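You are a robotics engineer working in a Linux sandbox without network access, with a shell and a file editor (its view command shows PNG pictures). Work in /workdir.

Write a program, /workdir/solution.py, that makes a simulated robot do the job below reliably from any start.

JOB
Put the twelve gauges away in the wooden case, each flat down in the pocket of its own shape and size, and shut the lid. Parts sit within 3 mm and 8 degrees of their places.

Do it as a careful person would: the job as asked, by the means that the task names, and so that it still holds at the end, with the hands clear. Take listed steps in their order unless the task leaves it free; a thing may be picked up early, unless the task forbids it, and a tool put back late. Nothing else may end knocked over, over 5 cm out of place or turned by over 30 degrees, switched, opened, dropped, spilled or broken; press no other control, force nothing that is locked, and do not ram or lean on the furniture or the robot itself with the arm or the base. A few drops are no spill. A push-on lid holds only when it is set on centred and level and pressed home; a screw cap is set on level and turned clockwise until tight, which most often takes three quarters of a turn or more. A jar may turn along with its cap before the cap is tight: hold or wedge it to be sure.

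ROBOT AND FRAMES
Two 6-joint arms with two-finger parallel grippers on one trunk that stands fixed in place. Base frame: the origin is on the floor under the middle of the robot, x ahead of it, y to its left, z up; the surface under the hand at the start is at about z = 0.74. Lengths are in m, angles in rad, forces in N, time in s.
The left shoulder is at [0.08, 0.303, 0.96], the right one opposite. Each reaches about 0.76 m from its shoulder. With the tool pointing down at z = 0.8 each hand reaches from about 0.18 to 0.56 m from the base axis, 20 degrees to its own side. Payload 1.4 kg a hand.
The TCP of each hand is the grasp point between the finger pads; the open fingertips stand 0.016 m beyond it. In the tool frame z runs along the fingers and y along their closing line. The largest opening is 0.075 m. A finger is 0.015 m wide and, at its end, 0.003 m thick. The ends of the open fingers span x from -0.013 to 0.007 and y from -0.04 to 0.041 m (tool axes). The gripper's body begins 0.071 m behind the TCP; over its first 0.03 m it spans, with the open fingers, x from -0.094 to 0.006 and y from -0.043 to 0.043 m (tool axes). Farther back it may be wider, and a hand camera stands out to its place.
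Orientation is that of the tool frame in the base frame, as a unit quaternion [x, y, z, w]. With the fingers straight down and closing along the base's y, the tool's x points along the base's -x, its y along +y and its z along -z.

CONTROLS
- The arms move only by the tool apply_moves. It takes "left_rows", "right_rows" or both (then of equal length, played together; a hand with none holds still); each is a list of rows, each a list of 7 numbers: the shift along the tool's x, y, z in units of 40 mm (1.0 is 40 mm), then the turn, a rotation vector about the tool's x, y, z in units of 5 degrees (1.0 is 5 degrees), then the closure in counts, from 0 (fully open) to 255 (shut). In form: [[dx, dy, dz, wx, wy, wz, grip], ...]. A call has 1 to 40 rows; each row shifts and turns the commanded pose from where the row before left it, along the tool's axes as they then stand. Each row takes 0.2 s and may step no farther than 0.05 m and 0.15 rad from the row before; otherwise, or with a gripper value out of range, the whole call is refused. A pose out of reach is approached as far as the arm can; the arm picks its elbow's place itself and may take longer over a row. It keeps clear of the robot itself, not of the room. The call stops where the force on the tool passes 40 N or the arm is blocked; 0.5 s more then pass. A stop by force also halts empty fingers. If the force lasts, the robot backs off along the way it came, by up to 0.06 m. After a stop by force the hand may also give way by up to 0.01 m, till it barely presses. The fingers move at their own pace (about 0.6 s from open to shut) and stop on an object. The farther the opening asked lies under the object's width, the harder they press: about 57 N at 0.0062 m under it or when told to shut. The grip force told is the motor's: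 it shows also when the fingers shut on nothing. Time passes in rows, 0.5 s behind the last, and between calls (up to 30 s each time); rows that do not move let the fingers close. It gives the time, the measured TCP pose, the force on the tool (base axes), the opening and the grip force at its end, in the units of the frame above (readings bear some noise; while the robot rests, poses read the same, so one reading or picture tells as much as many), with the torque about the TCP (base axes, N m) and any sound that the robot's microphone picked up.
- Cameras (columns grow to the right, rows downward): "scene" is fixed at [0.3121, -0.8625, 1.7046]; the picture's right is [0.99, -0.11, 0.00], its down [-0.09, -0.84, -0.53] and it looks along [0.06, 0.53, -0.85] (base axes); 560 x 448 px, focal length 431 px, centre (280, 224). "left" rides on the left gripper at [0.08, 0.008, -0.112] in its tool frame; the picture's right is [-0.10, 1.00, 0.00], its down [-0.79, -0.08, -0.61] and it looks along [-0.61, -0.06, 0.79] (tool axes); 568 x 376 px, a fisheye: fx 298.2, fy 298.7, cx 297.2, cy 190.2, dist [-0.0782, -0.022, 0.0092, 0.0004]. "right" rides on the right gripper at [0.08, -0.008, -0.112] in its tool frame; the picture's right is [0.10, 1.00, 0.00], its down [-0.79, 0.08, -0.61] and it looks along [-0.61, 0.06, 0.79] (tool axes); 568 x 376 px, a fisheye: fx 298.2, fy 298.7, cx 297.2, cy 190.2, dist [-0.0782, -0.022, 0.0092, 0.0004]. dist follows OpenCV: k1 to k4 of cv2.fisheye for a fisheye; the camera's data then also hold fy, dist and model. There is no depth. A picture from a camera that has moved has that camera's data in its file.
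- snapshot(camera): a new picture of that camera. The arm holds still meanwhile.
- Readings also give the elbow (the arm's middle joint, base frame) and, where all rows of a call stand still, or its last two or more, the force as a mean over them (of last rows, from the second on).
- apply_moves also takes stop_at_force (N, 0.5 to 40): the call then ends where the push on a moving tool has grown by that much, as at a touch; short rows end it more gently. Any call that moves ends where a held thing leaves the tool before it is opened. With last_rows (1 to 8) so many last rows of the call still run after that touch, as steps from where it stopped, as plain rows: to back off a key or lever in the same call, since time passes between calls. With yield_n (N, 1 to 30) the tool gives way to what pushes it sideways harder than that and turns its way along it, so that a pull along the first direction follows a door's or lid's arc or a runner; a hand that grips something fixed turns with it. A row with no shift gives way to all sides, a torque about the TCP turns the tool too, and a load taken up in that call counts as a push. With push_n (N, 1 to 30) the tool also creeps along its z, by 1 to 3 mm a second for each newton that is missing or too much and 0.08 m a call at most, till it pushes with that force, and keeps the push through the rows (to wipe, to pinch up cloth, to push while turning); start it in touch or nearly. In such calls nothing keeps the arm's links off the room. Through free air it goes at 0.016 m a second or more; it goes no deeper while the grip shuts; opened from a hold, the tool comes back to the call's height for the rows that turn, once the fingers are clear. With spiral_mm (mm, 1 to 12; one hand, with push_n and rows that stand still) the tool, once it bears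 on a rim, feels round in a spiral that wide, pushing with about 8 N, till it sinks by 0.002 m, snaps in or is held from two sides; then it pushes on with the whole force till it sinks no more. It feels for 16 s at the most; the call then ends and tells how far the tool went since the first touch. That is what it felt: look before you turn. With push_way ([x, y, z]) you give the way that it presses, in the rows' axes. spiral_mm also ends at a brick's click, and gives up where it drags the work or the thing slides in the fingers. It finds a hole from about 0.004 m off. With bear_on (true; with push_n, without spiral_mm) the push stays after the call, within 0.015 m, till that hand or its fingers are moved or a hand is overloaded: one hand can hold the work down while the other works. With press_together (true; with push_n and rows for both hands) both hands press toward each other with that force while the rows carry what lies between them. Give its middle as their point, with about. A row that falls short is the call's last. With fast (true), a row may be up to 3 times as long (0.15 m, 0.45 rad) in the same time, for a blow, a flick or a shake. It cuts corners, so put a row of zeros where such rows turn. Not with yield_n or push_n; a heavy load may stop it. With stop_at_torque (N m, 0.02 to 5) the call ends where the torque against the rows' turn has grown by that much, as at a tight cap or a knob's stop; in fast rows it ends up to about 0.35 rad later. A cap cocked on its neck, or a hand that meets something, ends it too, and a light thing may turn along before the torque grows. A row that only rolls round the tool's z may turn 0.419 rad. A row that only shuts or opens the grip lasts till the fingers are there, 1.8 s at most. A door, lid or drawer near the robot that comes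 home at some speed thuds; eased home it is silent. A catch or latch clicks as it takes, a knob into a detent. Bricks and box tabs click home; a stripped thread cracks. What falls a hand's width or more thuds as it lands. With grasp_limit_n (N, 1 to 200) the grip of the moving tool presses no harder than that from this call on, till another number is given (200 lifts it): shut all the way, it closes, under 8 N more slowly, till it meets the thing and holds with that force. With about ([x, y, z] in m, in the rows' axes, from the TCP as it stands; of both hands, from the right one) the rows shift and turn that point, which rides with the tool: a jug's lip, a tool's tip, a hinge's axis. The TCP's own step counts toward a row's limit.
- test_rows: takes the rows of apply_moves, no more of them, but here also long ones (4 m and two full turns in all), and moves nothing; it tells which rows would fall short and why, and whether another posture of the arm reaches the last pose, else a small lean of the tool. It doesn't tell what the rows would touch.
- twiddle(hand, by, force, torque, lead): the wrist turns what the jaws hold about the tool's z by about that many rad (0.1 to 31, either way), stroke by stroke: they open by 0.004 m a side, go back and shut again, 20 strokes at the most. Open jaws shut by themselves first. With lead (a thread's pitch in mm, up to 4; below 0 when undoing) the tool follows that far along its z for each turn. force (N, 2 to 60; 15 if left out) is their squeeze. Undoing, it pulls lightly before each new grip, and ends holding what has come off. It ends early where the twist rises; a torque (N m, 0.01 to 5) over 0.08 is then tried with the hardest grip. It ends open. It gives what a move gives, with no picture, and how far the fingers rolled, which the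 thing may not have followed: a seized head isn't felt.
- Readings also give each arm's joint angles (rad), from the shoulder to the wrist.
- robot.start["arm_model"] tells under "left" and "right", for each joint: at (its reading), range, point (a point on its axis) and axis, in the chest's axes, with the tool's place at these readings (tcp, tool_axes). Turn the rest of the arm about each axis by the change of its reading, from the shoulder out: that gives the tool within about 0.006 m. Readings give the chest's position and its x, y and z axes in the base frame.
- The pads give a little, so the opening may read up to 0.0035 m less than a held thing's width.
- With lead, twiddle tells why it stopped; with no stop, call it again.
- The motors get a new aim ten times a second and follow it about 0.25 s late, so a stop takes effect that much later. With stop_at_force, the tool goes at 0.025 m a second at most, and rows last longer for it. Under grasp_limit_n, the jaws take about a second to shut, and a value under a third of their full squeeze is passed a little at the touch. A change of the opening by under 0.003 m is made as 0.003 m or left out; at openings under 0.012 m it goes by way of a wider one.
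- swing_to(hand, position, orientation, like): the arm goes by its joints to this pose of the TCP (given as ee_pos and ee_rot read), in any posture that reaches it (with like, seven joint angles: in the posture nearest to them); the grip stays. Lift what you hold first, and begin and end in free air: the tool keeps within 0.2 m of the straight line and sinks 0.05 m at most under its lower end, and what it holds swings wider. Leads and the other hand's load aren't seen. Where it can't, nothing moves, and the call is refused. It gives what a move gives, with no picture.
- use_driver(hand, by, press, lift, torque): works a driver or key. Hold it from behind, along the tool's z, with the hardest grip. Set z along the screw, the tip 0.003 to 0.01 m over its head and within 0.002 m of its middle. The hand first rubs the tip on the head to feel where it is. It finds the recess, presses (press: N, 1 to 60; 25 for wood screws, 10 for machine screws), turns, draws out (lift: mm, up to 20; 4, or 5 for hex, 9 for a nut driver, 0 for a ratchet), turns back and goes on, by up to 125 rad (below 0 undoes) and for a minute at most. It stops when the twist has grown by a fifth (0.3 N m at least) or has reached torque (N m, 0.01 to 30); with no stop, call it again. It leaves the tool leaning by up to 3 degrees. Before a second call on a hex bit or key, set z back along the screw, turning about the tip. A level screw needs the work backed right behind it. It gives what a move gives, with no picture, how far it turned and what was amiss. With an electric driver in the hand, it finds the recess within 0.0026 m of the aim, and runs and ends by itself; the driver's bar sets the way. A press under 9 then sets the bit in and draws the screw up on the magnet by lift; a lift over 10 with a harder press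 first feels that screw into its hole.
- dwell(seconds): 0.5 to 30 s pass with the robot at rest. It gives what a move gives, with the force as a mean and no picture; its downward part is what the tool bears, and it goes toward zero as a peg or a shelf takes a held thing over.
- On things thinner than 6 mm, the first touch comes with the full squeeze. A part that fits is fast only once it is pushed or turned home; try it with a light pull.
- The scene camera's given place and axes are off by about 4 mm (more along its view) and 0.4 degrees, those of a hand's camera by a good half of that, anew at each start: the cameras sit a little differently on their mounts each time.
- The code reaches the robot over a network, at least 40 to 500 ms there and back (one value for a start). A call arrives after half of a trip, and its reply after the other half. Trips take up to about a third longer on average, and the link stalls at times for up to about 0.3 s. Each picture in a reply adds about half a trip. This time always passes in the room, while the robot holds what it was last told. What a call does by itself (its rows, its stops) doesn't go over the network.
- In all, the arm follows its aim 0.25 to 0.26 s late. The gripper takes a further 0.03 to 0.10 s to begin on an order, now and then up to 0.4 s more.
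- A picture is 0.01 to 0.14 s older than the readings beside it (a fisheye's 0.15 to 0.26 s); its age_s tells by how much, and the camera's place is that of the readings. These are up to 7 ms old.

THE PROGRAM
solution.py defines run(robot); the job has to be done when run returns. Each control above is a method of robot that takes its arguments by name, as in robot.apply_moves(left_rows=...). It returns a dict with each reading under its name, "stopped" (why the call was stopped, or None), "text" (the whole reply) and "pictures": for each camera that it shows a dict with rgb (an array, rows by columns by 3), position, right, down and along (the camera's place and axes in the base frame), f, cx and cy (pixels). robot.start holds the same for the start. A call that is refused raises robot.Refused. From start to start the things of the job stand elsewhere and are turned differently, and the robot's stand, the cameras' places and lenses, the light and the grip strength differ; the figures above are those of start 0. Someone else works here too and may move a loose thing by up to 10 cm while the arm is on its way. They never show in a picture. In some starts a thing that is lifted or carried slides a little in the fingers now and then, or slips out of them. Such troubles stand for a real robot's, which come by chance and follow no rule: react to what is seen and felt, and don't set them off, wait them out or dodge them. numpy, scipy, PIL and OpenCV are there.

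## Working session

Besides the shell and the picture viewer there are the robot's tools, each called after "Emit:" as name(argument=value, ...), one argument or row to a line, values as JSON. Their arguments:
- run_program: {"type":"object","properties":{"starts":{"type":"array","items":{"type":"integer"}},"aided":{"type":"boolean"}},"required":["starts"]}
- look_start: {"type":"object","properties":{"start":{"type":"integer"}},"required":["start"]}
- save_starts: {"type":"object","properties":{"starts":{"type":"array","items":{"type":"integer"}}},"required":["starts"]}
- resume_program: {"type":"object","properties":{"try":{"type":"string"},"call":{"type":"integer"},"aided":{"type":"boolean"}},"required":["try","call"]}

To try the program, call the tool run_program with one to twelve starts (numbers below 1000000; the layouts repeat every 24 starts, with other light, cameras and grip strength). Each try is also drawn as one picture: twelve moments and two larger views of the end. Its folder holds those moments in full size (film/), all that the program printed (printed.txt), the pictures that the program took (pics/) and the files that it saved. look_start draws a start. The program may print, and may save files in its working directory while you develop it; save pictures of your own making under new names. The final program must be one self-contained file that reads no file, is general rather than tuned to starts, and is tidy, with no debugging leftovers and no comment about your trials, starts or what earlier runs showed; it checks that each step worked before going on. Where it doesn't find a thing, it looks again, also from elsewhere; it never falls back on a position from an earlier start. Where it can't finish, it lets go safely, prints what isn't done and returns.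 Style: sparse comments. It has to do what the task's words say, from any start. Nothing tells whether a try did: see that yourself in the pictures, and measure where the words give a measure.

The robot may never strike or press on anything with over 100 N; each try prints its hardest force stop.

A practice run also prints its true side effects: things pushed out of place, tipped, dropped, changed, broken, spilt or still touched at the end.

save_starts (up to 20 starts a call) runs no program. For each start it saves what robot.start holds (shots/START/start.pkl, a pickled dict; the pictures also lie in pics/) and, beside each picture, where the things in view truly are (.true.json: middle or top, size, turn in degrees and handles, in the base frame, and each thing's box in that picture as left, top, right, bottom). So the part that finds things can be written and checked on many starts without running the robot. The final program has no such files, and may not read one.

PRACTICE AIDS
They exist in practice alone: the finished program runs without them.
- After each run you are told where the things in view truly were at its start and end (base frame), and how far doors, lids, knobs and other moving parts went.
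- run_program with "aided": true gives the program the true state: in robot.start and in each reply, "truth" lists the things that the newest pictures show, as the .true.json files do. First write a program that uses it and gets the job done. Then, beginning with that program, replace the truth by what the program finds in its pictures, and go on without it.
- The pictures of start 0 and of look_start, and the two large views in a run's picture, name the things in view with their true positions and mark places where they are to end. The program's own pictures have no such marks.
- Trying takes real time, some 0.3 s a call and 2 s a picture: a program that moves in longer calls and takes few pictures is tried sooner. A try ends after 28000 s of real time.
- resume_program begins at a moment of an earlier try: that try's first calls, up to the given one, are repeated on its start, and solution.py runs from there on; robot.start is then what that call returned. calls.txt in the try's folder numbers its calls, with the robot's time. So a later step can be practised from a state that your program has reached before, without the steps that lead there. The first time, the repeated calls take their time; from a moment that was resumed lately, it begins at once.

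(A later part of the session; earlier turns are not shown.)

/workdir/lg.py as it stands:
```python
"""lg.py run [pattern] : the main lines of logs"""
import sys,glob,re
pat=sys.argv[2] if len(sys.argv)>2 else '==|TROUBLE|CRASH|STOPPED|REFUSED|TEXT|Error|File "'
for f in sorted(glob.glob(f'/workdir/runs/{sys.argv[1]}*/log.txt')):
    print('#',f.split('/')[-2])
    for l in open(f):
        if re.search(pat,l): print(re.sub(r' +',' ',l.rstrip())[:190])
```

```bash
cd /workdir && ls && python3 lg.py 022_start119 | head -120
```

```text
build.py
dev
dv.py
e1.py
e10.py
e11.py
e12.py
e13.py
e14.py
e15.py
e16.py
e17.py
e2.py
e3.py
e4.py
e5.py
e6.py
e7.py
e8.py
e9.py
ed.py
final.py
gv.py
ld.py
lg.py
lib.py
lv.py
mock.out
mock.py
mock_old.out
mon.sh
mont.py
o1
o2
pics
pk.py
plot.py
pv.py
rp.py
runs
seg.sh
shots
sid.py
solution.py
solution_018.py
solution_020.py
src
src_ctx4
src_ctx6a
src_ctx7a
src_ctx8a
src_ctx8b
src_ctx9a
start0
t1.py
t10.py
t10lib.py
t11.py
t12.py
t13.py
t14.py
t15.py
t16.py
t17.py
t18.py
t19.py
t2.py
t20.py
t21.py
t22.py
t23.py
t24.py
t25.py
t26.py
t27.py
t28.py
t29.py
t3.py
t30.py
t31.py
t32.py
t33.py
t34.py
t35.py
t36.py
t37.py
t38.py
t39.py
t4.py
t40.py
t41.py
t42.py
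t43.py
t44.py
t45.py
t46.py
t47.py
t48.py
t49.py
t5.py
t50.py
t51.py
t52.py
t53.py
t54.py
t55.py
t56.py
t57.py
t58.py
t59.py
t6.py
t60.py
t61.py
t62.py
t63.py
t64.py
t65.py
t66.py
t67.py
t68.py
t69.py
t7.py
t8.py
t9.py
tv.py
v
# 022_start119
 12.4 == prepare [0. 0. 0.] cpu 14 mem 122/2870 extra 1
 12.4 == lid right [112. 0.] 0.05 [ 0. -223.5 14. ]
 79.3 == lid right [ 0.4 112. ] 0.05 [ 0. -223.5 14. ]
 120.2 TROUBLE the case has to make more room @prepare
 126.6 == prepare [ -1.1 -19.9 -1.9] cpu 44 mem 126/2403 extra 1
 126.6 == slide right [-22. -93. -2.4] 6 2 expect [ -0.6 -20. 0. ] goal [ -0.6 -20. 0. ]
 170.2 == medium master sphere left tilt 0 cost 5.3 None cpu 54 mem 126/2568 extra 1
 190.9 TROUBLE the medium master sphere is not to be seen @<lambda>>stow>transfer>pick>take
 198.4 == seek medium master sphere (np.float64(1.0), array([-7.7, 0.2, -0.5]))
 198.4 == medium master sphere left tilt 0 cost 8.7 None cpu 57 mem 192/2372 extra 2
 205.7 TROUBLE the medium master sphere is not to be seen @<lambda>>stow>transfer>pick>take
 212.4 == seek medium master sphere (np.float64(1.0), array([-0.5, -1.8, -0.5]))
 212.4 == large ring gauge right tilt 28 cost 5.9 None cpu 58 mem 208/2456 extra 2
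 278.2 == angle gauge right tilt -20 cost 2.5 None cpu 60 mem 208/2273 extra 2 !mgb 15mm 0deg
 353.6 == small master sphere left tilt 0 cost 4.5 None cpu 63 mem 208/2291 extra 2 !mgb 16mm 0deg
 435.5 == medium ring gauge left tilt -16 cost 2.3 None cpu 67 mem 208/2259 extra 2 !mgb 16mm 0deg
 488.5 == small ring gauge right tilt -12 cost 2.3 None cpu 69 mem 208/2276 extra 2 !mgb 16mm 0deg
 543.5 == long gauge block left tilt 20 cost 4.9 None cpu 71 mem 208/2283 extra 2 !mgb 16mm 0deg
 599.5 == hexagon gauge left tilt 36 cost 7.4 None cpu 73 mem 208/2278 extra 2 !mgb 16mm 0deg
 606.7 TROUBLE the hexagon gauge is not to be seen @<lambda>>stow>transfer>pick>take
 612.0 == seek hexagon gauge (np.float64(1.0), array([ 4.3, -4.5, -0. ]))
 612.0 == hexagon gauge left tilt 36 cost 9.6 None cpu 76 mem 187/2262 extra 2 !mgb 16mm 0deg
 659.8 == short gauge block left tilt -20 cost 3.5 None cpu 77 mem 208/2231 extra 2 !mgb 16mm 0deg
 716.3 == vee block right tilt -8 cost 2.3 None cpu 79 mem 208/2294 extra 2 !mgb 16mm 0deg
 764.4 == large master sphere left tilt 0 cost 0.9 None cpu 81 mem 218/2248 extra 2 !mgb 16mm 0deg
 773.7 TROUBLE the large master sphere is not to be seen @<lambda>>stow>transfer>pick>take
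 781.3 == seek large master sphere (np.float64(1.0), array([ 2.5, -1.2, -2.6]))
 781.3 == large master sphere left tilt 0 cost 2.9 None cpu 83 mem 225/2141 extra 1 !mgb 16mm 0deg
 838.7 == medium master sphere left tilt 0 cost 5.0 None cpu 85 mem 225/2159 extra 2 !mgb 17mm 0deg
 910.9 == prepare [ -1.2 -19.5 14. ] cpu 88 mem 225/2118 extra 2 !mgb 17mm 0deg
 910.9 == lid left [111.8 45.7] 0.04 [-150. -197. 20.]
 977.0 == lid right [44.4 0. ] 0.05 [ 0. -229. 16.5]
1021.9 == medium gauge block right tilt 52 cost 13.0 [360. 260.] cpu 101 mem 225/2343 extra 2 !mgb 16mm 0deg
1033.0 TROUBLE the medium gauge block is not where it was @prepare>clear_the_way>transfer>pick>take
1036.5 == prepare [ -2.4 -19.4 9.2] cpu 102 mem 225/2388 extra 2
1036.5 == lid right [ 0.1 112. ] 0.05 [ -0. -229. 16.5]
1078.9 == prepare [ -1.5 -19.8 6.8] cpu 107 mem 225/2729 extra 2
1078.9 == lid left [110.3 45.1] 0.04 [-150. -197. 20.]
1137.9 == lid right [44.3 0. ] 0.05 [ 0. -229. 16.5]
1186.2 == end 11 0.09598008827758724 cpu 118 mem 225/2907 extra 2
```

```bash
cd /workdir && cat src/i_job.py
```

```text
# ---------------------------------------------------------------- the job

EASY, HARD = 5.0, 7.0
REGRASP = 2.5
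PATIENCE = 12
# A fit on a useless picture can end in a numerical error, and is then tried again like any other step.
MISHAPS = (Trouble, ValueError, IndexError, cv2.error)


class Job:
    def __init__(self, robot):
        self.scene = Scene(robot)
        self.hands = Hands(self.scene)
        self.lid, self.slider = Lid(self.hands), Slider(self.hands)
        self.failures = dict.fromkeys(GAUGES, 0)
        self.order, self.pressing = GAUGES, set()

    @property
    def home(self):
        return self.scene.belief.pose("room")

    def near_home(self):
        off = inv(self.home) @ self.scene.case
        return norm(off[:2, 3]) < 0.033 and abs(yaw_of(off)) < 0.33

    def begin(self):
        """Find the case, if need be with the hands raised and turned to other parts of the table."""
        scene, cameras = self.scene, ("scene", *SIDES)
        pictures = [scene.develop(camera, scene.robot.start["pictures"][camera]) for camera in cameras]
        for arm in self.hands.arms:
            arm.hold_here()
        swings = [0.0, 0.6, -0.5]
        while not scene.find_case(pictures):
            if not swings:
                raise Trouble("the case is not to be seen")
            swing = swings.pop(0) * np.eye(6)[0]
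            for arm in self.hands.arms:
                arm.follow([PARKED[arm.side] + arm.side * swing], 0.5)
            pictures = [scene.snap(camera) for camera in cameras]
        scene.track_lid(pictures[0], 0.3)
        for picture in pictures:
            scene.survey(picture)

    def pocket_cost(self, gauge, case, solids):
        return min(pocket_costs(arm, gauge, case, solids, 2).min() for arm in self.hands.arms)

    def fetch_cost(self, gauge, solids):
        pose = self.scene.lying[gauge]
        return min(grasp_costs(arm, gauge, pose, solids, thinning=2).min() for arm in self.hands.arms)

    def within_reach(self, case, limit, gauges, hemmed_in=()):
        """Whether the pockets of these gauges can be filled; one that cannot goes to the front of the list."""
        opened, shut = (self.scene.solids(self.scene.unseated, case, angle) for angle in (LID_OPEN, 0.0))
        for gauge in gauges:
            if self.pocket_cost(gauge, case, opened) > limit:
                gauges.sort(key=lambda other: other is not gauge)
                return False
        return all(min(self.fetch_cost(gauge, solids) for solids in (shut, opened))
                   < limit + max(self.fetch_cost(gauge, shut[3:]) - 3.5, 0) for gauge in hemmed_in)

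    def hemmed_in(self):
        """The gauges that cannot be taken unless the case makes room."""
        scene = self.scene
        return [gauge for gauge in scene.unseated if gauge in scene.lying
                and not self.within_reach(scene.case, HARD, [], [gauge])
                and self.fetch_cost(gauge, scene.solids(GAUGES)[3:]) < np.inf]

    def working_place(self):
        """The nearest pose of the case at which the hands reach all that is left to do."""
        scene, needs = self.scene, (self.scene.unseated, self.hemmed_in())
        if self.within_reach(scene.case, HARD, *needs):
            return scene.case
        x, y, turn = grid(np.arange(-10, 3) * 0.02, np.arange(-8, 9) * 0.035, np.arange(-7, 8) * 0.2)
        poses = shift(x, y, 0) @ scene.case @ rot(2, turn)
        poses = poses[inset(scene.table, carry(poses, corners(*CASE_BOX))).min(-1) > 0]
        for thing in scene.lying.keys() & {REST, *needs[1]}:
            poses = poses[gap_to_case(poses, thing, scene.lying[thing]) > 0.015]
        for pose in poses[np.argsort(displacement(poses, scene.case))[:1200]]:
            if self.within_reach(shift(0.015, 0, 0) @ pose, HARD, *needs) and self.within_reach(pose, EASY, *needs):
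                return pose
        return scene.case

    def sweep(self, place):
        return [solid for share in np.linspace(0, 1, 2 + int(displacement(self.scene.case, place) / 0.06))
                for solid in case_solids(halfway(self.scene.case, place, share), LID_OPEN)[:2]]

    def in_the_way(self, gauge, place):
        """Whether a gauge has to be moved before the case stands open at its working place."""
        scene = self.scene
        middle = (scene.lying[gauge] @ up(0.012))[:3, 3]
        if displacement(scene.case, place) > 0.015:
            if min(solid.distance(middle) for solid in self.sweep(place)) < gauge.radius + 0.03:
                return True
        solids = scene.solids(scene.unseated, place, LID_OPEN)
        cost = self.fetch_cost(gauge, solids)
        return cost > EASY and cost > self.fetch_cost(gauge, solids[3:]) + 2

    def spots(self, gauge, place):
        """Free places on the table, those handy for both arms first."""
        scene = self.scene
        points = raised(FLOOR[::4, ::4][scene.covered[::4, ::4] > 0.25], TABLE + 0.012)
        solids = scene.solids([gauge]) + self.sweep(place) + ([] if self.near_home() else self.sweep(self.home))
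        gaps = [solid.distance(points) for solid in solids] + [inset(scene.table, points) + 0.015]
        room = np.min(gaps, 0) - gauge.radius
        reach = norm(np.abs(points[:, :2]) - shoulder(1)[:2])
        handy = norm(points[:, :2] - [0.33, 0]) - np.minimum(room, 0.07) + RANDOM.uniform(0, 0.35, len(points))
        order = [index for index in np.argsort(handy) if room[index] > 0.035 and 0.15 < reach[index] < 0.6]
        if not order:
            raise Trouble(f"there is no place to set the {gauge.name} down")
        return flat(*points[order, :2].T, TABLE, RANDOM.uniform(0, 2 * np.pi, len(order)))[:120]

    def route(self, gauge, start, place, solids, stopover=False):
        """Cheapest way into the pocket: its cost, the arm and kind of grasp, and where to set down first, if at all.

        `start` holds the cost of beginning with each arm and kind of grasp."""
        scene, arms = self.scene, self.hands.arms
        later = scene.solids([gauge], place, LID_OPEN)
        last = np.array([pocket_costs(arm, gauge, place, later, 2).min(0) for arm in arms])
        last += self.failures[gauge] * RANDOM.uniform(0, 2, last.shape)
        options = [((start + last + 99 * stopover), None)]
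        spots, costs = [], []
        for spot in self.spots(gauge, place) if options[0][0].min() > start.min() + last.min() + REGRASP else ():
            spots.append(spot)
            costs.append([grasp_costs(arm, gauge, spot, solids + later[:3], thinning=2).min(0) for arm in arms])
            table = np.array(costs)
            onward = (table + last).min((1, 2), keepdims=True) + REGRASP
            onward = np.minimum(onward, (table + (table + onward).min(0)).min((1, 2), keepdims=True) + REGRASP)
            options[1:] = zip(start + table + onward, spots)
            least = min(totals.min() for totals, _ in options)
            if least < start.min() + last.min() + REGRASP + 0.15 * len(spots):
                break
        totals, spot = min(options, key=lambda option: option[0].min())
        side, kind = np.unravel_index(totals.argmin(), totals.shape)
        return totals.min(), arms[side], kind, spot

    def rank(self, gauge):
        """Fallen gauges go first and troublesome ones last, unless their neighbours would then shut them out."""
        return (max(self.failures[gauge] - 6 * (gauge in self.pressing), 0) - 3 * (gauge in self.scene.fallen)) // 2

    def transfer(self, gauges, place, stopover=False):
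        """Take the first gauge that is easy to take, or else the easiest, one step toward its pocket."""
        scene, hands, options = self.scene, self.hands, []
        for gauge in sorted(gauges, key=self.rank):
            if scene.lying[gauge][2, 2] < 0.6 and self.failures[gauge] < PATIENCE:
                self.failures[gauge] += 1
                hands.turn_over(gauge, self.spots(gauge, place))
                return True
            solids = scene.solids([gauge])
            start = np.array([grasp_costs(arm, gauge, scene.lying[gauge], solids).min(0) for arm in hands.arms])
            crowding = start.min() - min(self.fetch_cost(gauge, scene.solids(scene.unseated)), 99)
            start += self.failures[gauge] * RANDOM.uniform(0, 2, start.shape)
            if crowding < 99 and self.failures[gauge] < PATIENCE:
                cost, *how = self.route(gauge, start, place, solids, stopover)
                if cost < 99:
                    options.append((crowding, gauge, *how, cost))
                    if crowding < 1.5:
                        break
        if not options:
            return False
        _, gauge, arm, kind, spot, cost = min(options, key=lambda option: option[0])
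        log('==', gauge.name, arm.name, 'tilt', '%.0f' % np.degrees(np.arcsin(grasps(gauge)[0][0, kind, 2, 0]) * -(gauge.shape != 'ball')), 'cost %.1f' % cost, None if spot is None else spot[:2, 3] * 1e3, report(scene))
        self.failures[gauge] += 1
        hands.pick(arm, gauge, kind)
        if spot is None:
            hands.insert()
        else:
            hands.set_down(spot)
        self.failures[gauge] -= 1
        return True

    def clear_the_way(self, offset):
        """Take gauges from behind the lid and from where the case is to go."""
        scene = self.scene

        def awkward():
            return [gauge for gauge in scene.unseated
                    if gauge in scene.fallen or gauge in scene.lying and self.in_the_way(gauge, self.home @ offset)]

        def behind_lid(gauge):
            now, shut = (self.fetch_cost(gauge, scene.solids(scene.unseated, lid_angle=a)) for a in (None, 0.0))
            return now > max(EASY, shut + 1.5)

        for _ in range(3):
            self.transfer(list(scene.fallen), self.home @ offset, stopover=True)
        if not {*scene.lying, *scene.lost}.issuperset(scene.unseated) or any(map(behind_lid, awkward())):
            self.lid.swing(0.0, 0.1)
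            self.hands.search()
        for _ in GAUGES:
            if not self.transfer(awkward(), self.home @ offset, stopover=True):
                break
        self.lid.swing(LID_OPEN, 0.1)

    def prepare(self):
        """Bring every gauge and every pocket within reach, with the lid open."""
        scene = self.scene
        self.hands.search()
        offset, needs = inv(self.home) @ self.working_place(), (scene.unseated, self.hemmed_in())
        log('== prepare', to_vector(offset)[[0, 1, 5]] * 1e3, report(scene))
        self.clear_the_way(offset)
        if displacement(scene.case, self.home @ offset) > 0.015:
            for _ in range(6):
                self.slider.stroke(self.home @ offset)
                if (displacement(scene.case, self.home @ offset) < 0.012
                        or self.within_reach(shift(0.005, 0, 0) @ scene.case, EASY, *needs)):
                    break
            self.clear_the_way(inv(self.home) @ scene.case)
        self.order = sorted(scene.unseated, key=self.urgency, reverse=True)
        self.pressing = {gauge for gauge in self.order if self.crowded_costs(gauge, scene.case).min() > HARD}
        if set(self.hemmed_in()) - set(needs[1]):
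            raise Trouble("the case has to make more room")

    def crowded_costs(self, gauge, case):
        """How hard it is for each arm to fill a pocket once the others are full."""
        solids = self.scene.solids(GAUGES, case)
        solids += [Solid(case @ other.seat, other.box, other.round) for other in GAUGES if other is not gauge]
        return np.array([min(pocket_costs(arm, gauge, case, solids, 2).min(), 12) for arm in self.hands.arms])

    def urgency(self, gauge):
        case, solids = self.scene.case, self.scene.solids(self.scene.unseated)
        now = np.array([min(pocket_costs(arm, gauge, case, solids, 2).min(), 12) for arm in self.hands.arms])
        later = self.crowded_costs(gauge, case)
        return 3 * later.min() - 2.5 * now.min() + np.sum(later - now)

    def recover(self):
        """Get back to empty hands that are clear of everything."""
        scene, hands, gauge = self.scene, self.hands, self.scene.held
        if gauge and hands.arm.opening < 0.015:
            scene.held = None
            scene.lose(gauge, hands.arm.pose[:3, 3])
        if not scene.held:
            hands.back_off()
            return
        with contextlib.suppress(Trouble):
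            hands.arm.slide(up(0.015) @ hands.arm.pose)
        start, spot = np.full((2, grasps(gauge)[1].shape[1]), np.inf), None
        if hands.kind is not None:
            start[hands.arms.index(hands.arm), hands.kind] = 0
            spot = self.route(gauge, start, scene.case, scene.solids(), stopover=True)[3]
        if spot is None:
            hands.unload(self.spots(gauge, scene.case))
        else:
            hands.set_down(spot)

    def attempt(self, step, tries):
        """Repeat a step until it goes through, tidying up after each mishap."""
        for _ in range(tries):
            try:
                return step()
            except MISHAPS as trouble:
                log('TROUBLE', where(trouble))
                for _ in range(4):
                    try:
                        self.recover()
                        break
                    except MISHAPS as trouble:
                        log('TROUBLE', where(trouble))
                if self.scene.held:
                    raise

    def stow(self, gauges):
        scene = self.scene
        for _ in range(40 * (scene.lid_angle > 1.4)):
            if not set(scene.lying).issuperset(scene.unseated):
                self.hands.search()
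            due = [gauge for gauge in dict.fromkeys([*gauges, *scene.fallen]) if gauge in scene.lying]
            if not self.transfer(due, scene.case):
                return

    def slide_home(self):
        self.hands.search()
        self.clear_the_way(np.eye(4))
        for _ in range(6):
            if not self.near_home():
                self.slider.stroke(self.home)

    def fill(self):
        """Fill the far pockets while the case is drawn near, and the others once it is back in its place."""
        self.attempt(self.prepare, 12)
        if not self.near_home():
            far = [gauge for gauge in self.order if self.crowded_costs(gauge, self.home).min() > HARD - 1]
            log('== far', [gauge.name for gauge in far])
            self.attempt(lambda: self.stow(far), 12)
            self.attempt(self.slide_home, 5)
        self.attempt(lambda: self.stow(self.order), 20)

    def work(self):
        scene = self.scene
        self.begin()
        for _ in range(3):
            if scene.unseated:
                self.fill()
                scene.covered[:] *= 0.4
        if not any(scene.level(gauge.middle(pose)) > TABLE for gauge, pose in scene.fallen.items()):
            self.attempt(lambda: self.lid.swing(0.0, 0.04), 5)
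            self.attempt(lambda: self.lid.swing(0.0, 0.04, may_fall=True), 5)
        self.attempt(self.hands.park, 3)

    def give_up(self):
        """Lower what is still held onto whatever is under it, and take the hand away."""
        scene, arm = self.scene, self.hands.arm
        if scene.held:
            place = scene.belief.pose("gauge")[:3, 3]
            with contextlib.suppress(Trouble):
                arm.slide(up(scene.level(place) - place[2]) @ arm.pose, 0.1)
            self.hands.let_go()
            self.hands.park()

    def left_undone(self):
        scene = self.scene
        undone = [f"the {gauge.name} is not in its pocket" for gauge in scene.unseated]
        if scene.lid_angle > 0.04:
            undone.append("the lid is not shut")
        if not self.near_home():
            undone.append("the case is not back in its place")
        return undone


def run(robot):
    job = Job(robot)
    try:
        job.work()
    except (*MISHAPS, robot.Refused) as trouble:
        print("Giving up:", trouble)
        with contextlib.suppress(*MISHAPS, robot.Refused):
            job.give_up()
    undone = job.left_undone()
    print("Not done: " + "; ".join(undone) if undone else "All twelve gauges are in their pockets and the lid is shut.")
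```

```bash
cd /workdir && python3 lg.py 022_start135 | cut -c1-150; python3 lg.py 022_start143 | cut -c1-150 | head -40
```

```text
# 022_start135
 13.7 == prepare [ -4.7 -19.4 -400. ] cpu 16 mem 156/2911 extra 1
 13.7 == angle gauge right tilt -8 cost 5.4 [ 340. -200.] cpu 18 mem 156/2822 extra 1
 59.6 == slide right [152. -64. -3.5] 0 5 expect [ -12.9 -30.1 -340.5] goal [ -4.7 -19.4 -400. ]
 96.7 == far ['angle gauge']
 96.7 == angle gauge right tilt -20 cost 2.7 None cpu 32 mem 158/2430 extra 1 !mgb 18mm 0deg
 161.2 == slide right [152. -64. -2.4] 6 5 expect [ 9.7 41.7 270.2] goal [ 10.2 44.1 285.2]
 200.0 == small master sphere right tilt 0 cost 3.6 None cpu 38 mem 158/2426 extra 1 !mgb 17mm 0deg
 247.8 == medium master sphere left tilt 0 cost 7.0 None cpu 40 mem 158/2456 extra 1 !mgb 17mm 0deg
 261.1 TROUBLE the medium master sphere is not to be seen @<lambda>>stow>transfer>pick>take
 266.0 == seek medium master sphere False
 270.4 == seek medium master sphere False
 270.4 == medium master sphere left tilt 0 cost 7.9 None cpu 43 mem 194/2257 extra 1 !mgb 17mm 0deg !mms 22mm 0deg
 310.8 TROUBLE the hand does not get to its place @<lambda>>stow>transfer>pick>take>close_in
 314.5 == large ring gauge right tilt -16 cost 2.3 None cpu 45 mem 195/2333 extra 1 !mgb 17mm 0deg !mms 22mm 0deg
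 445.0 == long gauge block right tilt -12 cost 2.3 None cpu 47 mem 204/2315 extra 1 !mgb 16mm 0deg !mms 22mm 0deg
 483.6 == medium ring gauge right tilt -12 cost 2.3 None cpu 49 mem 204/2312 extra 1 !mgb 16mm 0deg !mms 22mm 0deg
 529.5 == small ring gauge right tilt -16 cost 2.6 None cpu 51 mem 204/2227 extra 1 !mgb 16mm 0deg !mms 22mm 0deg
 580.1 == hexagon gauge right tilt 20 cost 5.2 None cpu 53 mem 204/2277 extra 1 !mgb 16mm 0deg !mms 22mm 0deg
 608.0 STOPPED call 301 stopped in row 8 (right hand): the held thing left the tool; the commanded pose is now the measured one
 608.0 TEXT heard: thud
 608.8 TROUBLE stopped in row 8 (right hand): the held thing left the tool; the comma @<lambda>>stow>transfer>insert>carry_to>go>travel>send
 619.9 == seek medium master sphere (np.float64(1.0), array([ 3.3, 8.1, -0.5]))
 627.5 == seek hexagon gauge (np.float64(1.0), array([0. , 1.7, 0. ]))
 627.5 == hexagon gauge right tilt 0 cost 3.8 None cpu 56 mem 210/2209 extra 1 !mgb 16mm 0deg
 690.8 == medium gauge block right tilt -8 cost 2.6 None cpu 58 mem 210/2214 extra 1 !mgb 16mm 0deg
 696.1 TROUBLE the medium gauge block is not where it was @<lambda>>stow>transfer>pick>take
 697.3 == medium gauge block right tilt 8 cost 4.6 None cpu 58 mem 210/2217 extra 1
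 751.8 == short gauge block left tilt -4 cost 4.9 [340. -20.] cpu 60 mem 210/2267 extra 1
 790.2 == short gauge block right tilt -8 cost 2.2 None cpu 61 mem 211/2165 extra 1 !mms 14mm 0deg
 839.8 == vee block right tilt -12 cost 2.2 None cpu 63 mem 211/2156 extra 1
 884.1 == large master sphere left tilt 0 cost 2.9 None cpu 64 mem 211/2156 extra 1
 933.3 == prepare [ 4.2 -2.4 -13.3] cpu 67 mem 211/2114 extra 1
 933.3 == prepare [ 4.2 -2.4 -13.3] cpu 68 mem 211/2114 extra 1
 933.3 == lid right [112. 0.] 0.05 [ -0. -223.5 14. ]
 993.6 == end 11 0.20008294422789671 cpu 75 mem 211/2198 extra 1
# 022_start143
 12.1 == prepare [0. 0. 0.] cpu 14 mem 134/3069 extra 1
 12.1 == lid right [111.8 0. ] 0.05 [ 0. -223.5 14. ]
 63.2 TROUBLE something holds the hand up @prepare>clear_the_way>swing>stroke>close_in
 64.8 == prepare [ -1. -19.7 -0.1] cpu 31 mem 133/2395 extra 1
 64.8 == slide right [-22. -93. -2.4] 6 2 expect [ -0.6 -20. 0. ] goal [ -0.6 -20. -0. ]
 113.7 == medium master sphere left tilt 0 cost 5.2 None cpu 42 mem 134/2416 extra 1
 135.2 TROUBLE the medium master sphere is not to be seen @<lambda>>stow>transfer>pick>take
 141.3 == seek medium master sphere (np.float64(1.0), array([ 5.4, -3.7, -0.5]))
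 141.3 == medium master sphere left tilt 0 cost 8.1 None cpu 44 mem 192/2370 extra 1
 147.9 TROUBLE the medium master sphere is not where it was @<lambda>>stow>transfer>pick>take
 149.4 TROUBLE there is no place to set the large ring gauge down @<lambda>>stow>transfer>route>spots
 150.5 TROUBLE there is no place to set the large ring gauge down @<lambda>>stow>transfer>route>spots
 151.5 TROUBLE there is no place to set the large ring gauge down @<lambda>>stow>transfer>route>spots
 152.5 TROUBLE there is no place to set the large ring gauge down @<lambda>>stow>transfer>route>spots
 153.8 TROUBLE there is no place to set the large ring gauge down @<lambda>>stow>transfer>route>spots
 154.8 TROUBLE there is no place to set the large ring gauge down @<lambda>>stow>transfer>route>spots
 155.8 TROUBLE there is no place to set the large ring gauge down @<lambda>>stow>transfer>route>spots
 156.9 TROUBLE there is no place to set the large ring gauge down @<lambda>>stow>transfer>route>spots
 157.9 TROUBLE there is no place to set the large ring gauge down @<lambda>>stow>transfer>route>spots
 159.0 TROUBLE there is no place to set the large ring gauge down @<lambda>>stow>transfer>route>spots
 160.0 TROUBLE there is no place to set the large ring gauge down @<lambda>>stow>transfer>route>spots
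 161.0 TROUBLE there is no place to set the large ring gauge down @<lambda>>stow>transfer>route>spots
 162.1 TROUBLE there is no place to set the large ring gauge down @<lambda>>stow>transfer>route>spots
 163.1 TROUBLE there is no place to set the large ring gauge down @<lambda>>stow>transfer>route>spots
 164.1 TROUBLE there is no place to set the large ring gauge down @<lambda>>stow>transfer>route>spots
 165.2 TROUBLE there is no place to set the large ring gauge down @<lambda>>stow>transfer>route>spots
 166.2 TROUBLE there is no place to set the large ring gauge down @<lambda>>stow>transfer>route>spots
 167.3 TROUBLE there is no place to set the large ring gauge down @<lambda>>stow>transfer>route>spots
 167.3 CRASH Traceback (most recent call last):
 File "solution.py", line 2566, in attempt
 File "solution.py", line 2602, in <lambda>
 File "solution.py", line 2584, in stow
 File "solution.py", line 2471, in transfer
 File "solution.py", line 2440, in route
 File "solution.py", line 2427, in spots
 File "solution.py", line 2716, in run
 File "solution.py", line 2639, in run
 File "solution.py", line 2609, in work
 File "solution.py", line 2602, in fill
```

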